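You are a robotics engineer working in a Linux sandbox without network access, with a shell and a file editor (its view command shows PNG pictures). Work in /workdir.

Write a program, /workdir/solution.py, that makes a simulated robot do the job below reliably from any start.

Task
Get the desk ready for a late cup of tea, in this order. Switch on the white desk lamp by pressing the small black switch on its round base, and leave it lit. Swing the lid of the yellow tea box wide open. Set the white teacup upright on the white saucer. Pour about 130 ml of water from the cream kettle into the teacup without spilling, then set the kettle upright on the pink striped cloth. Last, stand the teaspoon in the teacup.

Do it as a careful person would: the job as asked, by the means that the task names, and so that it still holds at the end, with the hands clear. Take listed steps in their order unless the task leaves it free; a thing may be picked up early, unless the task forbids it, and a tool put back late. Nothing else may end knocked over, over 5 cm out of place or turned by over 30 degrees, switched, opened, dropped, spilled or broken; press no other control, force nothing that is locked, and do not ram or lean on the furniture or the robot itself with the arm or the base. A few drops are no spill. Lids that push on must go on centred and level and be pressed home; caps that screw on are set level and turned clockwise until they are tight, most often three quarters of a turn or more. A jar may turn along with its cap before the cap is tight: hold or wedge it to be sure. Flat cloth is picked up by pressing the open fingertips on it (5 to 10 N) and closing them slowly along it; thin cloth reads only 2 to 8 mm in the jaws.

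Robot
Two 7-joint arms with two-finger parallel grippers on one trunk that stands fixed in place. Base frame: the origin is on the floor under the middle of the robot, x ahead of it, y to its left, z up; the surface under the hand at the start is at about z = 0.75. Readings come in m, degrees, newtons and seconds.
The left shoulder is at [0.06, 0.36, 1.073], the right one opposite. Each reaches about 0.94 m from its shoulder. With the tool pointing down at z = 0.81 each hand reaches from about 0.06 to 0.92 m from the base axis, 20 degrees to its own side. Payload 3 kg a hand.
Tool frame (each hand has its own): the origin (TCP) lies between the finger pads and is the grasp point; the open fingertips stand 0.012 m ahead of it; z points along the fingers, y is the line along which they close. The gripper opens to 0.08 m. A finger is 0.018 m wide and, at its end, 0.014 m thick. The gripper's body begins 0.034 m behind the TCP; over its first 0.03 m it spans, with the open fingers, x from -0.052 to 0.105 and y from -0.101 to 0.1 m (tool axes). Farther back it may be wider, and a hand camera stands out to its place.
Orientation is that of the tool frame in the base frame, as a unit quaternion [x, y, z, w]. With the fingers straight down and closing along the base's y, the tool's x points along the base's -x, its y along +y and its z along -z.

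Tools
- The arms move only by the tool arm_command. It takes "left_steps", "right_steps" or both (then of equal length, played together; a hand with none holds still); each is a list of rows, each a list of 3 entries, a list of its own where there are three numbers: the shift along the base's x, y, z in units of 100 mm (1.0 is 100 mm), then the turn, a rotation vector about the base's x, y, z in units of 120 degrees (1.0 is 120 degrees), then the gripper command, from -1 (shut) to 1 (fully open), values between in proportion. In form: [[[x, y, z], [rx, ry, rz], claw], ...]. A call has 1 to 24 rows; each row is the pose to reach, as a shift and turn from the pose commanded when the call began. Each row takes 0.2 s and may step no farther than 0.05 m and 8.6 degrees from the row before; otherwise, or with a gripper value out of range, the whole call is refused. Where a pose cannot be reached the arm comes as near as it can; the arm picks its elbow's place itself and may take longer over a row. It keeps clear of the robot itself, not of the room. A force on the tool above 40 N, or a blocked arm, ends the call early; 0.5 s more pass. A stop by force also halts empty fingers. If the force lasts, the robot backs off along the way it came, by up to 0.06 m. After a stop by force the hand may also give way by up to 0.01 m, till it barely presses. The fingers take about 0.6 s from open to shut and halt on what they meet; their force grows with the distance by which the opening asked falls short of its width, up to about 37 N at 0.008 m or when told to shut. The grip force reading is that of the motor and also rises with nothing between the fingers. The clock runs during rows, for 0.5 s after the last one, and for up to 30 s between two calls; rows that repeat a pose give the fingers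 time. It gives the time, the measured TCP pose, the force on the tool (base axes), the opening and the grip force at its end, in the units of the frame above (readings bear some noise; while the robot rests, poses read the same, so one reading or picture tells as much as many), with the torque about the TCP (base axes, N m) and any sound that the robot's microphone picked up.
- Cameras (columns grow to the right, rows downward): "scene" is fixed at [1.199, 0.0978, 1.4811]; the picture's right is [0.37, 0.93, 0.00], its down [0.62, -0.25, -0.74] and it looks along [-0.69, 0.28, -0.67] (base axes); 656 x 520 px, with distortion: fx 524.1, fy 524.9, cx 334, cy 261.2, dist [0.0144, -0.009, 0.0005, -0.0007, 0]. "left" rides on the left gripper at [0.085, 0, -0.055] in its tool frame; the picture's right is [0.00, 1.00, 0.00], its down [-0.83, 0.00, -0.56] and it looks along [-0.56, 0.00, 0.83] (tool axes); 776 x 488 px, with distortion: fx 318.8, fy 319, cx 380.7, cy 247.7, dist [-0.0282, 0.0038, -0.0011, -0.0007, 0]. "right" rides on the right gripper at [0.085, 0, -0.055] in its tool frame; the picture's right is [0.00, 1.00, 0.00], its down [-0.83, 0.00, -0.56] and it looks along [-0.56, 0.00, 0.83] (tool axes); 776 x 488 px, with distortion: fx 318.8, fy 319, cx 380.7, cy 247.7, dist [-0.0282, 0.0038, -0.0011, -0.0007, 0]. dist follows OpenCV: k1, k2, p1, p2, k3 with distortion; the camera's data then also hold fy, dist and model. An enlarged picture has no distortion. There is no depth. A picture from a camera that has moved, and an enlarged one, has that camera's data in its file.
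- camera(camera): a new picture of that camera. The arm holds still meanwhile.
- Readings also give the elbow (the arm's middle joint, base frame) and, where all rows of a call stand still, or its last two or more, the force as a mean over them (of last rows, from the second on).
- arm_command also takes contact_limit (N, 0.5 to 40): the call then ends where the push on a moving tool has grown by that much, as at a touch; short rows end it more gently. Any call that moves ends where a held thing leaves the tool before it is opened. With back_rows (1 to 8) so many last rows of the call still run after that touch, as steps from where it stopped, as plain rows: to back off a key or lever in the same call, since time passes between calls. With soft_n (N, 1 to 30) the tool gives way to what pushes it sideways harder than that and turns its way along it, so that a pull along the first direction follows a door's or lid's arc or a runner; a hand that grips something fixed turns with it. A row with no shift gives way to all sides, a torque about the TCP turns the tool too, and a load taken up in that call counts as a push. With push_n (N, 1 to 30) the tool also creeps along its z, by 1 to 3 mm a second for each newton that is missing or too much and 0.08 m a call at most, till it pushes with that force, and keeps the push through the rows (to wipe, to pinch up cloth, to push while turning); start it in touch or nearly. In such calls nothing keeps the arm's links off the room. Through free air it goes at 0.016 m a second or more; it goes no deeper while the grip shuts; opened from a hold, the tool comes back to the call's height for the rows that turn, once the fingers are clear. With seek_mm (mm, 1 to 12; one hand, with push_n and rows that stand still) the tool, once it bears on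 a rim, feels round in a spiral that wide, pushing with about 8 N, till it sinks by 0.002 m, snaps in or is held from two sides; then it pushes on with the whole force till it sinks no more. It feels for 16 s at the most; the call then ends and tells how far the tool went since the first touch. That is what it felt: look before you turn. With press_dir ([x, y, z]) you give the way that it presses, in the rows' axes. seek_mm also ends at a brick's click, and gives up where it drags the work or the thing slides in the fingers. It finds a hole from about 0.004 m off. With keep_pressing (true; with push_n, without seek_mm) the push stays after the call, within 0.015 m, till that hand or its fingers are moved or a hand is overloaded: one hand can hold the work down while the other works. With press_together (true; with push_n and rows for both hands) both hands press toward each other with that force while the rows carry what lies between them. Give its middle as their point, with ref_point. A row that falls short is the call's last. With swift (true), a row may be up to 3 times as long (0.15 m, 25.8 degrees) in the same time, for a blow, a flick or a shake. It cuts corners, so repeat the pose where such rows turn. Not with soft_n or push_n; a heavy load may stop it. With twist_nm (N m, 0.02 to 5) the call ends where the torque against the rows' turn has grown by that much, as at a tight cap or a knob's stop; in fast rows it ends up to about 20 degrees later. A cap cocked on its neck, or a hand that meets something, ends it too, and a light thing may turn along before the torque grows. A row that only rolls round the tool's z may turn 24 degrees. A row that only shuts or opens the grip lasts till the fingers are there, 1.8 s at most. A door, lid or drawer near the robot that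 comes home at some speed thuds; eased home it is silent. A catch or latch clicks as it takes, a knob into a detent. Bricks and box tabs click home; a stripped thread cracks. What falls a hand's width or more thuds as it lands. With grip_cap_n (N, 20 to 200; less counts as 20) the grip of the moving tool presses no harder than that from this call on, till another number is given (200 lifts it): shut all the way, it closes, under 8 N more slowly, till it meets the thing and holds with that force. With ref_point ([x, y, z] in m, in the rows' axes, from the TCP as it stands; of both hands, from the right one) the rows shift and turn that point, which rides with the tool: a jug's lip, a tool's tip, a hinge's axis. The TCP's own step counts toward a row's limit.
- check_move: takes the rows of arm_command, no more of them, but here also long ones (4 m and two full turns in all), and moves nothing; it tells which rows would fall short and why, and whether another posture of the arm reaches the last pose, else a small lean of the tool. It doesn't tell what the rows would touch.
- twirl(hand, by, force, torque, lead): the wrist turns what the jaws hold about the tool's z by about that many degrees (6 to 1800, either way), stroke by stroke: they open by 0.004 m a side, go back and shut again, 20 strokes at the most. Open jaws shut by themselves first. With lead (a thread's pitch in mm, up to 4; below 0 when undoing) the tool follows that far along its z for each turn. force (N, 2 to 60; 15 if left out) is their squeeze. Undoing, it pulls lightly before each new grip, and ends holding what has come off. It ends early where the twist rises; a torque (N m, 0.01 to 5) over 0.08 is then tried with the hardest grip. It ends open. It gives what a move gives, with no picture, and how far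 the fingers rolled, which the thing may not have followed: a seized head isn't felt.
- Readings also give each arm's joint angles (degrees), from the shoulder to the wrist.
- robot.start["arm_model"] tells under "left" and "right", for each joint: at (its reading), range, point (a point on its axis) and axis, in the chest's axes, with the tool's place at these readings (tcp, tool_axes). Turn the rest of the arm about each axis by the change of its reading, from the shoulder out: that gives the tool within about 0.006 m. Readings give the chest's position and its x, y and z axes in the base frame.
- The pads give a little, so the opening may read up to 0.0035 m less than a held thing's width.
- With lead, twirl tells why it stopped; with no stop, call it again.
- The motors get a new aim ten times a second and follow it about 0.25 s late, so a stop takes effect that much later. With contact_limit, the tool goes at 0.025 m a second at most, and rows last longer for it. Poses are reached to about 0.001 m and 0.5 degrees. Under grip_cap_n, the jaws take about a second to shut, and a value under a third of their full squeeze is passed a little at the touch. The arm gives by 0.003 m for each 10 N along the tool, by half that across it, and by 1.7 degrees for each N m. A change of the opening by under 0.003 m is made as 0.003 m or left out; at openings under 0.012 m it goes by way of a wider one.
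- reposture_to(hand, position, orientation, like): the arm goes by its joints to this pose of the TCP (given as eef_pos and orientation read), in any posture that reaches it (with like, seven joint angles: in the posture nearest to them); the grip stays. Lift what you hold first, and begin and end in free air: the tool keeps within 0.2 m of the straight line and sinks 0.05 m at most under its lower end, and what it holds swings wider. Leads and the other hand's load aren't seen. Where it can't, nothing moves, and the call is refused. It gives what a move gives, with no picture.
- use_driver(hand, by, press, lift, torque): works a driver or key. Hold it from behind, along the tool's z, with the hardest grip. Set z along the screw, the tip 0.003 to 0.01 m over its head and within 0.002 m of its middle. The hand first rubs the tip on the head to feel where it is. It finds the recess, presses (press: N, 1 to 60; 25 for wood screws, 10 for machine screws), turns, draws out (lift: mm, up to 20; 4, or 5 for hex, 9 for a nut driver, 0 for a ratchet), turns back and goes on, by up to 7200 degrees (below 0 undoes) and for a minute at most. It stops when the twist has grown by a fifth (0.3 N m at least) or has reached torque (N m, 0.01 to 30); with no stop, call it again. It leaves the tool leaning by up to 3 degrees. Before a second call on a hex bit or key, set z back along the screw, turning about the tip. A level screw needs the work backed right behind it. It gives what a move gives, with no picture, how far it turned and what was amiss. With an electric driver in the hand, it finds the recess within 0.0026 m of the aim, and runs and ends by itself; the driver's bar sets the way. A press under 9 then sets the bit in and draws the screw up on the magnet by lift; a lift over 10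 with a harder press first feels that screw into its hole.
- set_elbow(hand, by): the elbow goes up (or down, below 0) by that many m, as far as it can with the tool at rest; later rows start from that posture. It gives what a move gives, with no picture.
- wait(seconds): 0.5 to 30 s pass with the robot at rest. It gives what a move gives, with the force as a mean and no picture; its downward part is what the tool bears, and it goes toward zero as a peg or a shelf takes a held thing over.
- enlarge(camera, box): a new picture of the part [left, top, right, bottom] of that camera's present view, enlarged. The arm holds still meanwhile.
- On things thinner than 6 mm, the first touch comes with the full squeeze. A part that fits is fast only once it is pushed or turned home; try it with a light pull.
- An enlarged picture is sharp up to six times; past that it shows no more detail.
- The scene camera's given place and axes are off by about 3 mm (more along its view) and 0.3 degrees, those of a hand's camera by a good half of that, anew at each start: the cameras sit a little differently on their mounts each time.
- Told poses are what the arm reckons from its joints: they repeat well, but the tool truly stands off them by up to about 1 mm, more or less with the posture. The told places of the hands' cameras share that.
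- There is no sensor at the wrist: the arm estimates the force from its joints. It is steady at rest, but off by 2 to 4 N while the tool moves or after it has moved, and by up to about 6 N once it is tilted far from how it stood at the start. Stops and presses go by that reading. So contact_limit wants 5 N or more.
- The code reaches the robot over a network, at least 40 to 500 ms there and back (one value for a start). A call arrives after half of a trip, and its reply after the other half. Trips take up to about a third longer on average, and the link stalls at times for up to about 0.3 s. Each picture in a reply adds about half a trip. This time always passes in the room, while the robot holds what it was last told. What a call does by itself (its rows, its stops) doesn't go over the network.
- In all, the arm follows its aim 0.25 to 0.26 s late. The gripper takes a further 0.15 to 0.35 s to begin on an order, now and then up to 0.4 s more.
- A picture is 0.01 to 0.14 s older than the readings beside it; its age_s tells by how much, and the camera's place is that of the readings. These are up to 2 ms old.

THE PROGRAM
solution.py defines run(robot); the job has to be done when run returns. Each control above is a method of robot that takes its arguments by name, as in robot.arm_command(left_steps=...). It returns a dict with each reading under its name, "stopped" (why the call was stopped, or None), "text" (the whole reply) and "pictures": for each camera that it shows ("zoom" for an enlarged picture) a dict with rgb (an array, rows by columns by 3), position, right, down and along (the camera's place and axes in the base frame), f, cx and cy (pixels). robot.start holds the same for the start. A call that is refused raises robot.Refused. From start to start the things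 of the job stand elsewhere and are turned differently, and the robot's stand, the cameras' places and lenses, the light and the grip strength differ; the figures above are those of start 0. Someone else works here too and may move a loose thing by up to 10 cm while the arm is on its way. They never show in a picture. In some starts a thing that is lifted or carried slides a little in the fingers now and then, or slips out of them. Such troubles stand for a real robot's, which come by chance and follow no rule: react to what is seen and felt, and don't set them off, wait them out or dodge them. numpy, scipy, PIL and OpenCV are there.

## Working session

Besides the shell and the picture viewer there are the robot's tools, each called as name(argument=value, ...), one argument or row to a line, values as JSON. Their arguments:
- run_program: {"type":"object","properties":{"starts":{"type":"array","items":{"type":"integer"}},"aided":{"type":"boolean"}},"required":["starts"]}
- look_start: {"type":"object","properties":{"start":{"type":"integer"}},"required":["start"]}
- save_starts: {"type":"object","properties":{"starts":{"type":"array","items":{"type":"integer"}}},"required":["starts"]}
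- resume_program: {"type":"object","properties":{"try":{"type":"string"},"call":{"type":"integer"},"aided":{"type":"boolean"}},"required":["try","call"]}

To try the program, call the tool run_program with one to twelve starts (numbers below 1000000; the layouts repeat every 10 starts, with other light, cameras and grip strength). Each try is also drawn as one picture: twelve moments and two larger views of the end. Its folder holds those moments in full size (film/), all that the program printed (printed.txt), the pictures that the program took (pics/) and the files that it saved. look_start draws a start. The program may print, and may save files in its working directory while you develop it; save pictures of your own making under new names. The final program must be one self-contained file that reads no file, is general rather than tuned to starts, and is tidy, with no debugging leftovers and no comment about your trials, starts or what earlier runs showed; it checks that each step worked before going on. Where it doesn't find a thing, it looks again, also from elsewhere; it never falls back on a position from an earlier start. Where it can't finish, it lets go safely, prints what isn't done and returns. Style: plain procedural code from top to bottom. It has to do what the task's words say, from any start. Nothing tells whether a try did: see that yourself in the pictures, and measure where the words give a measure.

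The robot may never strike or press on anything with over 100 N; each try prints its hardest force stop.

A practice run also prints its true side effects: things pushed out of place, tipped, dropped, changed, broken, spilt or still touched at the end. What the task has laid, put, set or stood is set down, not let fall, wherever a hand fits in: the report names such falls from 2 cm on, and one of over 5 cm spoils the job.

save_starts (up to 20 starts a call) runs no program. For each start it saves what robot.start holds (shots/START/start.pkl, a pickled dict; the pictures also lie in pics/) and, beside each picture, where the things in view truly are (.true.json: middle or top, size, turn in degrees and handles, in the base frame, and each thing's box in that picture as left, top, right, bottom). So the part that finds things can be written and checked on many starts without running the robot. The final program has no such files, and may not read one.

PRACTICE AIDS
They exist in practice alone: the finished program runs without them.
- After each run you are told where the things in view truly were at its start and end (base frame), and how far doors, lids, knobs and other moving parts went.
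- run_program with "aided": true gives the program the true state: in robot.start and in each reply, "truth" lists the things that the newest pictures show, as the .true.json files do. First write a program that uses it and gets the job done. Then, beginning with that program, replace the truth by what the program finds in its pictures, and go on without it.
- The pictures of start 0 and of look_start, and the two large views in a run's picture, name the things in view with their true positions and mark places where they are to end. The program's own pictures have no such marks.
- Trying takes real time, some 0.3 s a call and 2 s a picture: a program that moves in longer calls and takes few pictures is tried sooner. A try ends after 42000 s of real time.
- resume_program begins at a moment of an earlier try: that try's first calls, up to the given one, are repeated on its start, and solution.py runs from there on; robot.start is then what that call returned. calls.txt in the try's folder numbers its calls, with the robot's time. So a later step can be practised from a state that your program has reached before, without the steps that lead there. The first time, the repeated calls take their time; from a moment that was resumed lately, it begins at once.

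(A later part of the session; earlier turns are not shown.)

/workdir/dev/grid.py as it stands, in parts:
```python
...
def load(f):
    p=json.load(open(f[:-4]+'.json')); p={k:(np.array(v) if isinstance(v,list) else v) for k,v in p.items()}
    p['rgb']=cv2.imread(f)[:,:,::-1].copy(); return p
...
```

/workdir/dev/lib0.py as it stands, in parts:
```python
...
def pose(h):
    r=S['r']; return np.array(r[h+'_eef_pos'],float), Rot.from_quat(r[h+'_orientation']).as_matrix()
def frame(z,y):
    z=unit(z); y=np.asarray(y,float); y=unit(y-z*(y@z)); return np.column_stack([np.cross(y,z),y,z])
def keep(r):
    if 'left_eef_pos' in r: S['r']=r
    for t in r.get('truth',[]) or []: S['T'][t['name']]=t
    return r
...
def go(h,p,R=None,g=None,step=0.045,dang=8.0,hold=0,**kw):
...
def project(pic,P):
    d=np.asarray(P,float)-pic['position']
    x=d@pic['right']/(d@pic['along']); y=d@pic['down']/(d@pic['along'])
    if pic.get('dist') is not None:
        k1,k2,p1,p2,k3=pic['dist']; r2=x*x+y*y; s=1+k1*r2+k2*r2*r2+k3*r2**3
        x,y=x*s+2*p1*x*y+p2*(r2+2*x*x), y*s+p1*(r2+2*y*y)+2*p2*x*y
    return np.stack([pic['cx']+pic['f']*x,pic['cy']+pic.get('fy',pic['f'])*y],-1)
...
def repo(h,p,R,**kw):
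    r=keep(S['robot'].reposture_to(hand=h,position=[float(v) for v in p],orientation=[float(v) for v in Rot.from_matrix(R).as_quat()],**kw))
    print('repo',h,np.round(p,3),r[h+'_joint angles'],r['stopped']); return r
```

run_program(
  starts=[2],
  aided=true,
)

```text
start 2: the program ran to its end; ended at 143 s after 56 calls; force stops 0; side effects: none; picture: runs/008_start2/film.png
truly, at the start (base frame, m): desk lamp switch middle [0.893, -0.166, 0.772], slid to -0.0 (shut 0.0, open 0.002); tea box lid middle [0.649, -0.12, 0.8], turned to -0.0 degrees (shut 0.0, open 115.0); teacup middle [0.485, -0.103, 0.781], turned 21.0 degrees; saucer middle [0.57, -0.29, 0.76], turned -90.0 degrees; kettle middle [0.391, -0.29, 0.848], turned 0.0 degrees; dish cloth middle [0.41, -0.5, 0.753], its own corners [[0.334, -0.423, 0.751], [0.333, -0.43, 0.753], [0.337, -0.429, 0.754], [0.341, -0.426, 0.756]], 27% lying open; teaspoon middle [0.6, -0.44, 0.757], turned 90.0 degrees; kettle lid middle [0.363, -0.289, 0.949], turned to -0.0 degrees (shut 0.0, open 82.0); kettle switch middle [0.415, -0.387, 0.772], turned to -0.0 degrees (shut 0.0, open 14.0); scale power key middle [0.588, -0.554, 0.766], slid to -0.0 (shut 0.0, open 0.002); tea box middle [0.65, -0.12, 0.774], turned -90.0 degrees
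truly, at the end (base frame, m): desk lamp switch middle [0.893, -0.166, 0.772], slid to -0.0 (shut 0.0, open 0.002); tea box lid middle [0.649, -0.12, 0.8], turned to -0.0 degrees (shut 0.0, open 115.0); teacup middle [0.485, -0.103, 0.781], turned 21.0 degrees; saucer middle [0.57, -0.29, 0.76], turned -90.0 degrees; kettle middle [0.391, -0.29, 0.848], turned 0.0 degrees; dish cloth middle [0.41, -0.5, 0.753], its own corners [[0.334, -0.423, 0.751], [0.333, -0.43, 0.753], [0.337, -0.429, 0.754], [0.341, -0.426, 0.756]], 27% lying open; teaspoon middle [0.6, -0.44, 0.757], turned 90.0 degrees; kettle lid middle [0.363, -0.289, 0.949], turned to -0.0 degrees (shut 0.0, open 82.0)
truly, parts that move: desk lamp switch slides from 0 (shut) to 2 (open) mm: -0 at the start, -0 to -0 on the way, -0 at the end; tea box lid turns from 0 (shut) to 115 (open) degrees: -0 at the start, -0 to -0 on the way, -0 at the end; kettle lid turns from 0 (shut) to 82 (open) degrees: -0 at the start, -0 to -0 on the way, -0 at the end; kettle switch turns from 0 (shut) to 14 (open) degrees: -0 at the start, -0 to -0 on the way, -0 at the end; scale power key slides from 0 (shut) to 2 (open) mm: -0 at the start, -0 to -0 on the way, -0 at the end
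```

```bash
cd /workdir; ls runs/008*/; cat > dev/kin0.py <<'E'
import numpy as np,pickle,json
from scipy.spatial.transform import Rotation as Rot
st=pickle.load(open('/workdir/shots/2/start.pkl','rb'))
def fk(h,q):
    m=st['arm_model'][h]; R=np.eye(3); t=np.array(st['chest position']); P=[];A=[]
    for i in range(7):
        a=np.array(m['axis'][i]); a/=np.linalg.norm(a); p=np.array(m['point'][i])
        P.append(R@p+t); A.append(R@a)
        r=Rot.from_rotvec(a*np.radians(q[i]-m['at'][i])).as_matrix()
        t=t+R@(p-r@p); R=R@r
    return R@m['tcp']+t,R@np.array(m['tool_axes']).T,np.array(P),np.array(A)
def jac(h,q):
    p,R,P,A=fk(h,q); return np.vstack([np.cross(A,p-P).T,A.T])
E
python3 - <<'E'
import sys; sys.path.insert(0,'dev')
from kin0 import *
np.set_printoptions(precision=3,suppress=True,linewidth=200)
for h in ('left','right'):
    p,R,P,A=fk(h,np.zeros(7)); print(h,p,'\n',R,'\n',np.hstack([P,A]))
L=json.load(open('runs/008_start2/log.json'))
np.set_printoptions(precision=1)
prev=None
for e in L:
    if e['tag']=='pic': continue
    h=e['h']; q=np.array(e['q']); p,R,_,_=fk(h,q)
    err=(p-e['p'])*1000
    if e['tag']=='go':
        qq=np.array(prev['q'],float); p0,R0,_,_=fk(h,qq); rv=Rot.from_matrix(R@R0.T).as_rotvec()
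        for s in np.linspace(0,1,60)[1:]:
            for it in range(2):
                a,B,_,_=fk(h,qq); d=np.r_[p0+s*(p-p0)-a,Rot.from_matrix(Rot.from_rotvec(rv*s).as_matrix()@R0@B.T).as_rotvec()]
                qq+=np.degrees(np.linalg.pinv(jac(h,qq))@d)
        print(h[0],e['tag'],q,'fkerr %.1f'%np.linalg.norm(err),'act-minnorm',q-qq)
    else: print(h[0],e['tag'],q)
    prev=e
E
```

```text
calls.txt
film
film.png
log.json
pics
printed.txt
solution.py
left [-0.028  0.36   1.98 ] 
 [[ 1.  0. -0.]
 [-0.  1. -0.]
 [ 0.  0.  1.]] 
 [[ 0.06   0.36   1.073  0.     0.    -1.   ]
 [ 0.06   0.36   1.073  0.     1.     0.   ]
 [ 0.06   0.36   1.389 -0.     0.    -1.   ]
 [ 0.142  0.36   1.389 -0.     1.     0.   ]
 [ 0.06   0.36   1.773  0.     0.    -1.   ]
 [ 0.06   0.36   1.773  0.     1.     0.   ]
 [-0.028  0.36   1.88   0.     0.    -1.   ]]
right [-0.028 -0.36   1.98 ] 
 [[ 1.  0.  0.]
 [-0.  1.  0.]
 [ 0. -0.  1.]] 
 [[ 0.06  -0.36   1.073  0.     0.     1.   ]
 [ 0.06  -0.36   1.073  0.     1.     0.   ]
 [ 0.06  -0.36   1.389  0.     0.     1.   ]
 [ 0.143 -0.36   1.389  0.     1.     0.   ]
 [ 0.06  -0.36   1.773 -0.     0.     1.   ]
 [ 0.06  -0.36   1.773  0.     1.     0.   ]
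 [-0.028 -0.36   1.88   0.     0.     1.   ]]
r start [ -1.  -38.3  -4.  127.8  -2.1  90.3  -4. ]
r go [  7.5 -20.9 -51.2 121.8  41.3  87.4 -36.6] fkerr 0.6 act-minnorm [-0.4  0.2  0.3 -0.   0.2  0.1 -0.1]
r go [  8.2  -1.3  11.2 101.4 -48.1 108.7   9.6] fkerr 0.3 act-minnorm [-1. -0.  1.  0.  0. -0. -0.]
r go [  5.5 -65.6 -28.8 157.6 -27.2  40.5   9.3] fkerr 0.7 act-minnorm [ 0.1 -0.  -0.1 -0.  -0.2  0.   0.1]
r go [ 32.6 -46.5  -1.7 132.5 -29.5  95.5 -42.8] fkerr 0.1 act-minnorm [-0.6  0.   0.3  0.   0.2 -0.2 -0.3]
r still [ 32.5 -46.4  -1.6 132.5 -29.4  95.4 -42.6]
r elbow [117.  -72.6 -31.1 124.5 -57.8 142.9   0.2]
r still [116.9 -72.5 -31.1 124.5 -57.8 142.9   0.1]
r go [  89.5  -83.4  -50.5  129.8 -106.6   98.3  -36. ] fkerr 0.7 act-minnorm [-12.3  14.1  -5.4  -1.3  12.4 -15.2   5.5]
r go [104.  -84.3 -46.7 123.  -42.9  93.1   1.1] fkerr 0.5 act-minnorm [-7.1  6.9 -3.   1.   6.1 -6.3 -5.1]
r go [ 84.7 -62.6 -28.1 137.4 -56.2 144.8  -5.3] fkerr 0.5 act-minnorm [-0.2  0.1  0.1  0.   0.  -0.1 -0.1]
r go [ 97.2 -63.6 -43.8 114.7 -50.4 106.6  13.4] fkerr 0.4 act-minnorm [ 0. -0.  0. -0. -0.  0.  0.]
r still [ 97.1 -63.7 -43.9 114.7 -50.5 106.5  13.3]
r elbow [130.6 -89.  -31.3 111.  -72.9 138.   28.9]
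r still [130.6 -89.  -31.4 111.  -72.9 138.1  28.9]
r go [ 41.  -98.7 -44.5 141.8 -32.7  77.1 -30.9] fkerr 0.1 act-minnorm [-74.4  30.3 -47.5   6.7  36.  -51.4 -33.5]
r go [ 49.1 -43.4 -34.7 127.   24.2  95.6  29.4] fkerr 0.4 act-minnorm [-7.4  4.   3.8 -0.5  4.1  2.3 -4.6]
r go [ 42.3 -32.2 -24.1 121.4  18.3  96.9  56. ] fkerr 0.8 act-minnorm [-1.   0.2  0.7 -0.   0.4  0.2 -0.4]
r go [ 29.6 -87.  -47.  151.6  -0.1  56.    1.5] fkerr 0.3 act-minnorm [-0.5  0.5  0.2  0.   0.8 -0.  -0.6]
r still [ 29.6 -86.9 -46.9 151.5  -0.1  56.    1.6]
r elbow [ 40.2 -98.5 -49.2 150.9 -18.1  58.5  16.2]
r still [ 40.2 -98.5 -49.2 150.8 -18.   58.5  16.1]
r go [ 72.9  -3.4 -52.6 101.9 -52.4 104.4 -43.9] fkerr 0.8 act-minnorm [-11.6   1.3  10.7   0.2   1.1  -1.   -0.7]
r go [ 60.   -7.2 -64.8  95.7 -37.   98.2  37.2] fkerr 0.3 act-minnorm [ 1.2 -0.3 -1.  -0.  -0.3  0.2  0.2]
l start [ 12.8 -45.4 -29.2 126.2 -20.3  95.  -10.5]
l go [ 48.1 -31.5 -33.1 127.   18.1  48.3 -21.6] fkerr 0.6 act-minnorm [ 0.2 -0.1 -0.1  0.  -0.1 -0.   0.1]
l go [ 50.2 -50.3 -41.  147.7  33.6  30.4 -26.8] fkerr 0.8 act-minnorm [ 0.5 -0.4 -0.4  0.1 -0.9 -0.3  0.6]
l go [  8.1 -50.5  -5.1 138.7 -29.6  96.   -7.2] fkerr 0.4 act-minnorm [ 0. -0. -0. -0. -0.  0.  0.]
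l go [ 29.  -13.9 -40.6 101.7  10.2  85.3 -56.9] fkerr 0.3 act-minnorm [-1.8  0.4  1.4 -0.   0.6  0.1 -0.4]
l still [ 29.  -13.9 -40.5 101.6  10.1  85.3 -56.8]
l elbow [ 84.8 -57.2 -59.8  99.6 -36.   95.4 -21.8]
l still [ 84.7 -57.1 -59.9  99.6 -35.8  95.4 -21.9]
l go [ 76.6 -55.2 -65.2 134.5 -11.7  28.3  50.5] fkerr 0.2 act-minnorm [-0.1  0.2  0.1  0.   0.4 -0.  -0.3]
l go [ 86.9 -38.6 -56.  110.6 -21.5  90.8  29.6] fkerr 0.5 act-minnorm [ 0.7 -0.6 -0.2 -0.1 -0.6  0.2  0.5]
l go [ 65.  -69.1 -50.5 114.3 -41.1  93.2  -2.4] fkerr 0.9 act-minnorm [-0.1  0.1 -0.   0.   0.1 -0.1 -0.1]
l go [ 49.6 -82.1 -23.5 158.4 -26.9  66.4  53.1] fkerr 0.3 act-minnorm [ 0. -0. -0. -0. -0.  0.  0.]
l still [ 49.8 -82.2 -23.7 158.3 -26.9  66.5  52.9]
l elbow [ 83.6 -98.5 -29.  154.5 -52.3  89.4  76.2]
l still [ 83.5 -98.4 -29.  154.5 -52.2  89.3  76.1]
l go [ 83.9 -29.  -68.6  96.9 -56.4  98.9  74.9] fkerr 0.8 act-minnorm [-10.1  13.6  -2.5   1.3  12.4 -11.4  -4.9]
l go [ 71.7 -79.5 -49.1 142.5 -75.   75.4 -11.1] fkerr 0.7 act-minnorm [-0.1  0.1 -0.   0.   0.1 -0.2 -0. ]
l go [ 64.5 -60.1 -42.4 130.2 -68.3 107.  -26.6] fkerr 0.4 act-minnorm [ 0.1 -0.1 -0.  -0.  -0.1  0.1  0. ]
l go [ 73.1 -39.2 -47.9 133.1 -91.4  75.4  90.3] fkerr 0.8 act-minnorm [-0.8  0.6  0.4 -0.   0.4 -0.7  0. ]
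l still [ 73.  -39.3 -47.9 133.1 -91.4  75.4  90.2]
l elbow [ 101.1  -69.3  -55.1  134.5 -112.3  107.5   84.6]
l still [ 101.   -69.2  -55.1  134.5 -112.3  107.4   84.7]
l go [ 68.3 -61.6 -20.2 146.9 -59.4 111.6 118.6] fkerr 0.7 act-minnorm [-28.1  11.4   8.7   2.5   8.1 -22.9 -11. ]
l go [ 72.2 -81.1 -49.5 122.9 -47.4  88.3  94.3] fkerr 0.9 act-minnorm [-5.7  6.1 -2.2  0.8  5.4 -5.6 -3.9]
```

```bash
cd /workdir
mkdir -p dev/src; cat > dev/src/a_core.py <<'E'
"""Get the desk ready for tea: lamp, tea box, cup, pour, kettle, spoon."""
import cv2
import numpy as np
from scipy.optimize import least_squares
from scipy.spatial.transform import Rotation

HANDS = ("left", "right")
UP = np.array([0.0, 0.0, 1.0])
DESK = 0.75

# What the program knows as it runs: the robot, its last readings, the things found.
state = {}


class Failed(Exception):
    """A step could not be done."""


# ---------------------------------------------------------------- geometry

def unit(v):
    v = np.asarray(v, float)
    return v / np.linalg.norm(v, axis=-1, keepdims=True)


def heading(angle):
    return np.array([np.cos(angle), np.sin(angle), 0.0])


def bearing(v):
    return float(np.arctan2(v[1], v[0]))


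def wrap(angle):
    return (angle + np.pi) % (2 * np.pi) - np.pi


def spin(axis, angle):
    return Rotation.from_rotvec(unit(axis) * angle).as_matrix()


def turn_between(first, second):
    return Rotation.from_matrix(second @ np.swapaxes(first, -1, -2)).as_rotvec()


def tool_axes(fingers, closing):
    """The tool's orientation with its z along fingers and its y nearest to closing."""
    z = unit(fingers)
    y = unit(closing - z * (closing @ z))
    return np.column_stack([np.cross(y, z), y, z])


def between(first, second, step=0.02, angle=np.radians(5)):
    """Poses on the straight way from the first pose to the second, the first left out."""
    shift, turn = second[0] - first[0], turn_between(first[1], second[1])
    count = max(1, int(np.ceil(max(np.linalg.norm(shift) / step, np.linalg.norm(turn) / angle))))
    parts = np.arange(1, count + 1) / count
    turns = Rotation.from_rotvec(parts[:, None] * turn).as_matrix()
    return [(first[0] + shift * part, rot @ first[1]) for part, rot in zip(parts, turns)]


def through(poses, step=0.02, angle=np.radians(5)):
    return [pose for a, b in zip(poses, poses[1:]) for pose in between(a, b, step, angle)]


def ring(radius, height, count, centre=(0.0, 0.0)):
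    angles = np.arange(count) * 2 * np.pi / count
    return np.column_stack([centre[0] + radius * np.cos(angles), centre[1] + radius * np.sin(angles),
                            np.full(count, height)])


def placed(points, place, yaw):
    """Points of a thing's own frame, for the thing standing at place and turned by yaw."""
    return np.asarray(points, float) @ spin(UP, yaw).T + [place[0], place[1], DESK]

E
cat > dev/src/b_arm.py <<'E'

# ---------------------------------------------------------------- the arms' kinematics and bulk

# Balls that wrap an arm with all joints at zero: link, place from the shoulder, radius.
ARM_BALLS = np.array([
    [0, -0.03, 0, -0.28, 0.115], [0, 0, 0, -0.2, 0.07], [1, 0, 0, -0.12, 0.065], [1, 0, -0.07, 0, 0.065],
    [1, 0, -0.03, -0.03, 0.065], [2, 0, 0.07, 0, 0.065], [2, 0, 0.03, 0.05, 0.062], [2, 0, 0, 0.12, 0.062],
    [2, 0, 0, 0.18, 0.062], [3, 0, 0, 0.24, 0.062], [3, 0.04, 0.03, 0.28, 0.06], [3, 0.0825, 0.055, 0.316, 0.062],
    [4, 0.0825, -0.055, 0.316, 0.062], [4, 0.04, -0.03, 0.35, 0.06], [4, 0, 0, 0.4, 0.062],
    [5, 0, 0, 0.46, 0.06], [5, 0, 0.03, 0.51, 0.055], [5, 0, 0.07, 0.56, 0.04], [5, 0, 0.09, 0.61, 0.036],
    [5, 0, 0.09, 0.655, 0.04], [5, 0, 0.075, 0.7, 0.058], [5, 0, 0.03, 0.7, 0.055],
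    [6, 0, -0.005, 0.7, 0.055], [6, -0.045, 0, 0.69, 0.05], [6, -0.088, 0, 0.66, 0.053],
    [6, -0.088, 0, 0.71, 0.052], [7, -0.088, 0, 0.765, 0.052]])
# Balls that wrap a hand, in the tool frame.
HAND_BALLS = np.array(
    [[0, y, -0.072, 0.034] for y in np.linspace(-0.075, 0.075, 6)]
    + [[0, y, -0.047, 0.017] for y in np.linspace(-0.087, 0.087, 8)]
    + [[0, y, -0.12, 0.036] for y in (-0.055, 0.055)]
    + [[-0.038, y, z, 0.019] for y in (-0.009, 0.009) for z in (-0.052, -0.075)]
    + [[0.092, 0, -0.064, 0.025], [0.055, 0, -0.08, 0.016]])
JOINT_MARGIN = np.radians(7)


def learn_arms(start):
    """Put each arm's model into the base frame with all its joints at zero."""
    chest, axes = np.array(start["chest position"]), np.array(start["chest axes"]).T
    for hand in HANDS:
        model = start["arm_model"][hand]
        rot, shift, points, lines = axes, chest, [], []
        for point, axis, at in zip(np.array(model["point"]), unit(model["axis"]), model["at"]):
            points.append(rot @ point + shift)
            lines.append(rot @ axis)
            back = spin(axis, -np.radians(at))
            rot, shift = rot @ back, shift + rot @ (point - back @ point)
        left, _, right = np.linalg.svd(rot @ np.array(model["tool_axes"]).T)
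        cross = np.array([np.cross(np.eye(3), line) for line in lines])
        state[hand] = {"points": np.array(points), "axes": np.array(lines), "cross": cross,
                       "tcp": rot @ model["tcp"] + shift, "tool": left @ right,
                       "limits": np.radians(model["range"]).T, "opening": 0.08, "load": np.zeros((0, 4))}


def link_frames(hand, joints):
    """For postures (n, 7): how each link is turned (n, 8, 3, 3) and shifted (n, 8, 3)."""
    arm = state[hand]
    sin, cos = np.sin(joints)[..., None, None], np.cos(joints)[..., None, None]
    own = np.eye(3) + sin * arm["cross"] + (1 - cos) * (arm["cross"] @ arm["cross"])
    offset = arm["points"] - (own @ arm["points"][..., None])[..., 0]
    rots, shifts = np.empty((len(joints), 8, 3, 3)), np.zeros((len(joints), 8, 3))
    rots[:, 0] = np.eye(3)
    for i in range(7):
        rots[:, i + 1] = rots[:, i] @ own[:, i]
        shifts[:, i + 1] = shifts[:, i] + (rots[:, i] @ offset[:, i, :, None])[..., 0]
    return rots, shifts


def tool_pose(hand, joints):
    rots, shifts = link_frames(hand, joints[None])
    return rots[0, 7] @ state[hand]["tcp"] + shifts[0, 7], rots[0, 7] @ state[hand]["tool"]


def step_towards(hand, joints, places, axes, most=0.35):
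    """One least-norm step of each posture towards its pose; also gives how far off it was."""
    arm = state[hand]
    rots, shifts = link_frames(hand, joints)
    tcp, tool = rots[:, 7] @ arm["tcp"] + shifts[:, 7], rots[:, 7] @ arm["tool"]
    lines = (rots[:, :7] @ arm["axes"][..., None])[..., 0]
    points = (rots[:, :7] @ arm["points"][..., None])[..., 0] + shifts[:, :7]
    effect = np.concatenate([np.cross(lines, tcp[:, None] - points), 0.3 * lines], axis=2)
    error = np.concatenate([places - tcp, 0.3 * turn_between(tool, axes)], axis=1)
    normal = np.swapaxes(effect, 1, 2) @ effect + 1e-4 * np.eye(6)
    step = (effect @ np.linalg.solve(normal, error[..., None]))[..., 0]
    step /= np.maximum(1, np.abs(step).max(axis=1, keepdims=True) / most)
    return joints + step, np.linalg.norm(error, axis=1)


def limit_room(hand, joints):
    low, high = state[hand]["limits"]
    return np.minimum(joints - low, high - joints).min(axis=-1)


def postures(hand, poses, seeds=40):
    """Postures that reach these poses, and for each the number of its pose."""
    low, high = state[hand]["limits"]
    which = np.repeat(np.arange(len(poses)), seeds)
    places, axes = (np.array([pose[i] for pose in poses])[which] for i in (0, 1))
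    joints = state["random"].uniform(0.8 * low + 0.2 * high, 0.2 * low + 0.8 * high, (len(which), 7))
    joints[::seeds] = posture(hand)
    for _ in range(36):
        joints, error = step_towards(hand, joints, places, axes)
        joints = np.clip(joints, low + JOINT_MARGIN, high - JOINT_MARGIN)
    good = error < 5e-4
    return joints[good], which[good]


def follow(hand, joints, places, axes):
    """The postures (n, m, 7) that the arm takes along n ways of m poses, and which ways it can go."""
    track, able = [], np.ones(len(joints), bool)
    for k in range(places.shape[1]):
        before = joints
        for _ in range(3):
            joints, error = step_towards(hand, joints, places[:, k], axes[:, k])
        able &= (error < 1e-3) & (np.abs(joints - before).max(axis=1) < 0.35)
        able &= limit_room(hand, joints) > JOINT_MARGIN - np.radians(3)
        track.append(joints)
    return np.stack(track, axis=1), able


def tool_balls(opening):
    fingers = [[0, side * (opening / 2 + out), z, r] for side in (-1, 1)
               for out, z, r in ((0.007, 0.002, 0.011), (0.017, -0.02, 0.013))]
    return np.vstack([HAND_BALLS, fingers])


def arm_balls(hand, joints, opening=None, load=None):
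    """Centres (n, m, 3) and radii of the balls round the arm, its hand and what that holds."""
    arm = state[hand]
    own = np.vstack([tool_balls(arm["opening"] if opening is None else opening),
                     arm["load"] if load is None else load])
    rots, shifts = link_frames(hand, joints)
    link = ARM_BALLS[:, 0].astype(int)
    centres = (rots[:, link] @ (ARM_BALLS[:, 1:4] + arm["points"][0])[..., None])[..., 0] + shifts[:, link]
    on_tool = (own[:, :3] @ arm["tool"].T + arm["tcp"]) @ np.swapaxes(rots[:, 7], 1, 2) + shifts[:, 7, None]
    return np.concatenate([centres, on_tool], axis=1), np.r_[ARM_BALLS[:, 4], own[:, 3]]


def cylinder_gap(points, foot, top, radius):
    length = np.linalg.norm(top - foot)
    offset = points - foot
    along = offset @ ((top - foot) / length)
    aside = np.sqrt(np.maximum(np.einsum("...i,...i", offset, offset) - along ** 2, 0)) - radius
    beyond = np.maximum(-along, along - length)
    return np.hypot(np.maximum(aside, 0), np.maximum(beyond, 0)) + np.minimum(np.maximum(aside, beyond), 0)


def ball_gap(first, first_radii, second, second_radii):
    squares = ((first ** 2).sum(-1)[..., None] + (second ** 2).sum(-1)[..., None, :]
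               - 2 * first @ np.swapaxes(second, -1, -2))
    return (np.sqrt(np.maximum(squares, 0)) - first_radii[:, None] - second_radii).min(axis=(-1, -2))


def room(hand, joints, touching=(), low=False, opening=None, load=None, other=None):
    """The least gap, for each posture, between the arm and the things, the desk and the robot.

    The hand and its load may touch the things named in touching, and with low they may come
    down to the desk. other is the other arm's posture, if not its present one.
    """
    shape = joints.shape[:-1]
    joints = joints.reshape(-1, 7)
    if len(joints) > 1500:
        parts = np.array_split(joints, len(joints) // 1000)
        return np.concatenate([room(hand, p, touching, low, opening, load, other) for p in parts]).reshape(shape)
    centres, radii = arm_balls(hand, joints, opening, load)
    count = len(ARM_BALLS)
    moving, links, body = slice(9, None), slice(9, count), slice(count, count + len(HAND_BALLS))
    height = centres[..., 2] - radii - DESK
    gap = height[:, links].min(axis=1) - 0.04
    gap = np.minimum(gap, height[:, body].min(axis=1) + 0.005 if low else height[:, count:].min(axis=1) - 0.04)
    for name, cylinders in obstacles().items():
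        part = links if name in touching else moving
        for cylinder in cylinders:
            gap = np.minimum(gap, (cylinder_gap(centres[:, part], *cylinder) - radii[part]).min(axis=1))
    gap = np.minimum(gap, ball_gap(centres[:, 20:], radii[20:], centres[:, :9], radii[:9]) - 0.015)
    gap = np.minimum(gap, ball_gap(centres[:, count:], radii[count:], centres[:, 9:19], radii[9:19]) + 0.01)
    if other is not False:
        second = other_hand(hand)
        theirs, their_radii = arm_balls(second, (posture(second) if other is None else other)[None])
        gap = np.minimum(gap, ball_gap(centres[:, moving], radii[moving], theirs, their_radii) - 0.02)
    return gap.reshape(shape)


def other_hand(hand):
    return HANDS[1 - HANDS.index(hand)]


def joint_line(first, second):
    count = max(2, int(np.ceil(np.abs(second - first).max() / np.radians(2.5))) + 1)
    return np.linspace(first, second, count)


def find_route(hand, goal, margin=0.03):
    """Postures from the present one to the goal, with clear straight joint moves between them."""
    begin = posture(hand)
    ends = np.array([begin, goal])
    end_room = np.minimum(room(hand, ends) - 0.002, margin)

    def clear(first, second):
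        line = joint_line(first, second)
        away = np.abs(line[:, None] - ends).max(axis=2)
        needed = np.minimum(margin, (end_room + 0.06 * away).min(axis=1))
        return bool((room(hand, line) >= needed).all())

    route = [begin, goal] if clear(begin, goal) else None
    low, high = state[hand]["limits"]
    trees = [[(begin, None)], [(goal, None)]]
    for attempt in range(3000):
        if route:
            break
        near, far = trees[attempt % 2], trees[1 - attempt % 2]
        aim = state["random"].uniform(low + JOINT_MARGIN, high - JOINT_MARGIN)
        if attempt % 4 < 2:
            aim = 0.6 * (begin + state["random"].uniform() * (goal - begin)) + 0.4 * aim
        parent = min(near, key=lambda node: np.abs(node[0] - aim).sum())
        aim = parent[0] + (aim - parent[0]) * min(1, state["random"].uniform(0.2, 1) / np.abs(aim - parent[0]).max())
        if not clear(parent[0], aim):
            continue
        near.append((aim, parent))
        partner = min(far, key=lambda node: np.abs(node[0] - aim).sum())
        if clear(aim, partner[0]):
            route = branch(near[-1])[::-1] + branch(partner)
            route = route[::-1] if attempt % 2 else route
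    if not route:
        return None
    for _ in range(4):
        route = route[:1] + [q for a, b in zip(route, route[1:]) for q in ((a + b) / 2, b)]
        short, i = route[:1], 0
        while i < len(route) - 1:
            i = next((j for j in range(len(route) - 1, i + 1, -1) if clear(route[i], route[j])), i + 1)
            short.append(route[i])
        route = short[::-1]
    return route


def branch(node):
    chain = []
    while node:
        chain.append(node[0])
        node = node[1]
    return chain


# ---------------------------------------------------------------- moving

def note(reply):
    if "left_eef_pos" in reply:
        state["readings"] = reply
    return reply


def reading(hand, name):
    return np.array(state["readings"][hand + "_" + name], float)


def posture(hand):
    return np.radians(reading(hand, "joint angles"))


def pose_of(hand):
    return reading(hand, "eef_pos"), Rotation.from_quat(reading(hand, "orientation")).as_matrix()


def play(hand, poses, **options):
    """Take the tool through these poses, one row each. Gives the reason if it was stopped."""
    claw = float(np.clip(state[hand]["opening"] / 0.04 - 1, -1, 1))
    for first in range(0, len(poses), 24):
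        place, axes = pose_of(hand)
        rows = [[(10 * (p - place)).tolist(), (np.degrees(turn_between(axes, r)) / 120).tolist(), claw]
                for p, r in poses[first:first + 24]]
        stopped = note(state["robot"].arm_command(**{hand + "_steps": rows}, **options))["stopped"]
        if stopped:
            return stopped
    return None


def glide(hand, *poses, step=0.02, angle=np.radians(5), rest=1, **options):
    """Go straight from pose to pose. Gives the reason if it was stopped."""
    way = through([pose_of(hand), *poses], step, angle)
    return play(hand, way + way[-1:] * rest, **options)


def move(hand, *poses, **options):
    """Like glide, for a way that has to be free."""
    stopped = glide(hand, *poses, **options)
    place, axes = pose_of(hand)
    if stopped or np.linalg.norm(place - poses[-1][0]) > 0.012 or np.linalg.norm(turn_between(axes, poses[-1][1])) > 0.09:
        raise Failed(f"the {hand} hand did not get where it should ({stopped or 'out of reach'})")


def set_jaws(hand, opening, rows=4, **options):
    state[hand]["opening"] = opening
    play(hand, [pose_of(hand)] * rows, **options)
    return float(reading(hand, "width"))


def swing(hand, goal, depth=0):
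    """One straight joint move, halved where the robot finds it too wide."""
    place, axes = tool_pose(hand, goal)
    try:
        reply = note(state["robot"].reposture_to(hand=hand, position=place.tolist(), like=np.degrees(goal).tolist(),
                                                 orientation=Rotation.from_matrix(axes).as_quat().tolist()))
    except state["robot"].Refused as refusal:
        if depth == 3:
            raise Failed(f"the {hand} arm could not change its posture ({refusal})")
        swing(hand, (posture(hand) + goal) / 2, depth + 1)
        swing(hand, goal, depth + 1)
        return
    if reply["stopped"]:
        raise Failed(f"the {hand} arm was stopped on its way ({reply['stopped']})")


def travel(hand, goal):
    """Take the arm through free air to a posture."""
    route = find_route(hand, goal) or find_route(hand, goal, 0.012)
    if not route:
        raise Failed(f"no free way for the {hand} arm")
    for first, second in zip(route, route[1:]):
        pieces = int(np.ceil(np.abs(second - first).max() / np.radians(70)))
        for joints in np.linspace(first, second, pieces + 1)[1:]:
            swing(hand, joints)

E
cat > dev/ovl.py <<'E'
import sys,pickle,json,glob
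exec(open('dev/src/a_core.py').read()); exec(open('dev/src/b_arm.py').read())
sys.path.insert(0,'dev'); from grid import load,project
st=pickle.load(open('shots/2/start.pkl','rb')); learn_arms(st)
L=[e for e in json.load(open('runs/008_start2/log.json')) if e['tag']=='pic']
items=[(load(f),{e['h']:e['q'] for e in L[2*i:2*i+2]}) for i,f in enumerate(sorted(glob.glob('runs/008_start2/pics/*scene.png'))[1:])][:2]
for i in (0,4,7,11):
    s=pickle.load(open(f'shots/{i}/start.pkl','rb')); items.append((s['pictures']['scene'],{h:s[h+'_joint angles'] for h in HANDS}))
ims=[]
for pic,qs in items:
    im=pic['rgb'][:,:,::-1].copy()
    for h in HANDS:
        c,r=arm_balls(h,np.radians(qs[h])[None])
        for cc,rr in zip(c[0],r):
            d=(cc-pic['position'])@pic['along']
            if d>0.1: cv2.circle(im,tuple(int(x) for x in project(pic,cc)),int(pic['f']*rr/d),(0,0,255),1)
    ims.append(im)
cv2.imwrite('view/m.png',np.vstack([np.hstack(ims[:3]),np.hstack(ims[3:])]))
E
python3 dev/ovl.py
```

```text
(no output)
```

View /workdir/view/m.png

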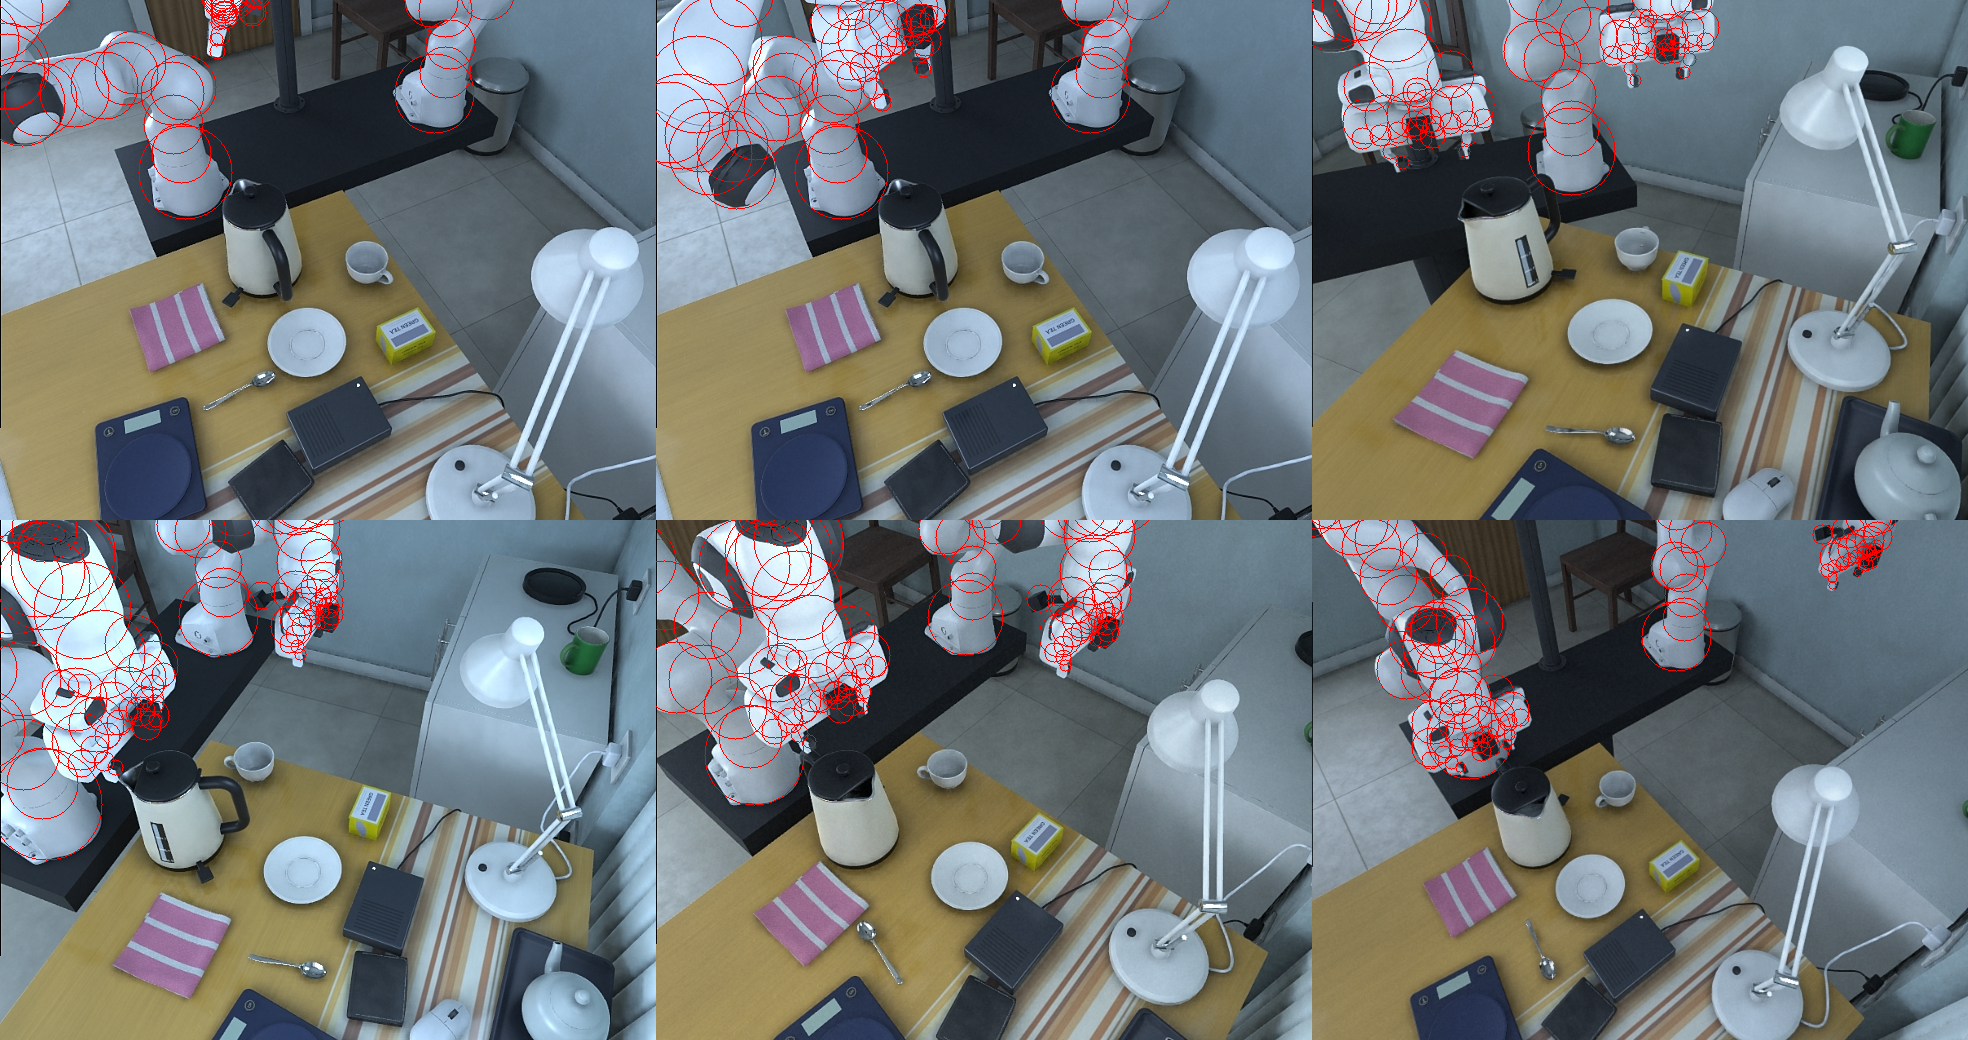

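```bash
cd /workdir; python3 - <<'E'
import sys,pickle; sys.path.insert(0,'dev')
from grid import *
from scipy.optimize import least_squares
np.set_printoptions(precision=3,suppress=True)
P={i:pickle.load(open(f'shots/{i}/start.pkl','rb'))['pictures']['scene'] for i in (2,4,6,7,9)}
def tri(n,obs):
    r=least_squares(lambda x:np.concatenate([project(P[i],x)-o for i,o in obs.items()]),[0.8,0,0.9]); print(n,r.x,np.abs(r.fun).max().round(1)); return r.x
tri('cap',{2:(614,245),4:(528,110),6:(523,42),9:(130,300),7:(563,173)})
tri('elbow',{2:(520,477),4:(569,295),6:(598,224),9:(10,335),7:(557,387)})
tri('post',{2:(485,495),4:(512,355),6:(540,322),9:(86,437),7:(507,426)})
tri('deskcorner',{2:(342,191),4:(210,222),9:(507,331),7:(262,212)})
tri('deskcorner2',{4:(593,329),6:(621,304),7:(612,433)})
tri('cab front',{4:(429,186),6:(421,187),7:(493,231)})
tri('cab rear',{4:(491,36),6:(451,66)})
tri('mug',{4:(587,115),6:(574,110)})
ims=[]
for i,b in ((4,(430,80,630,410)),(6,(440,20,640,390)),(9,(0,280,250,520)),(2,(410,210,656,520))):
    im=P[i]['rgb'][b[1]:b[3],b[0]:b[2],::-1]; s=700/im.shape[0]; ims.append(cv2.resize(im,(int(im.shape[1]*s),700),interpolation=cv2.INTER_CUBIC))
cv2.imwrite('view/m.png',np.hstack(ims))
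E
```

```text
cap [ 0.843 -0.016  1.194] 6.7
elbow [ 0.979 -0.199  1.017] 7.2
post [ 0.952 -0.164  0.783] 7.2
deskcorner [ 0.218 -0.037  0.741] 2.9
deskcorner2 [ 1.091 -0.062  0.776] 4.9
cab front [0.694 0.238 0.774] 6.2
cab rear [0.694 0.911 0.827] 1.7
mug [0.994 0.409 0.93 ] 4.1
```

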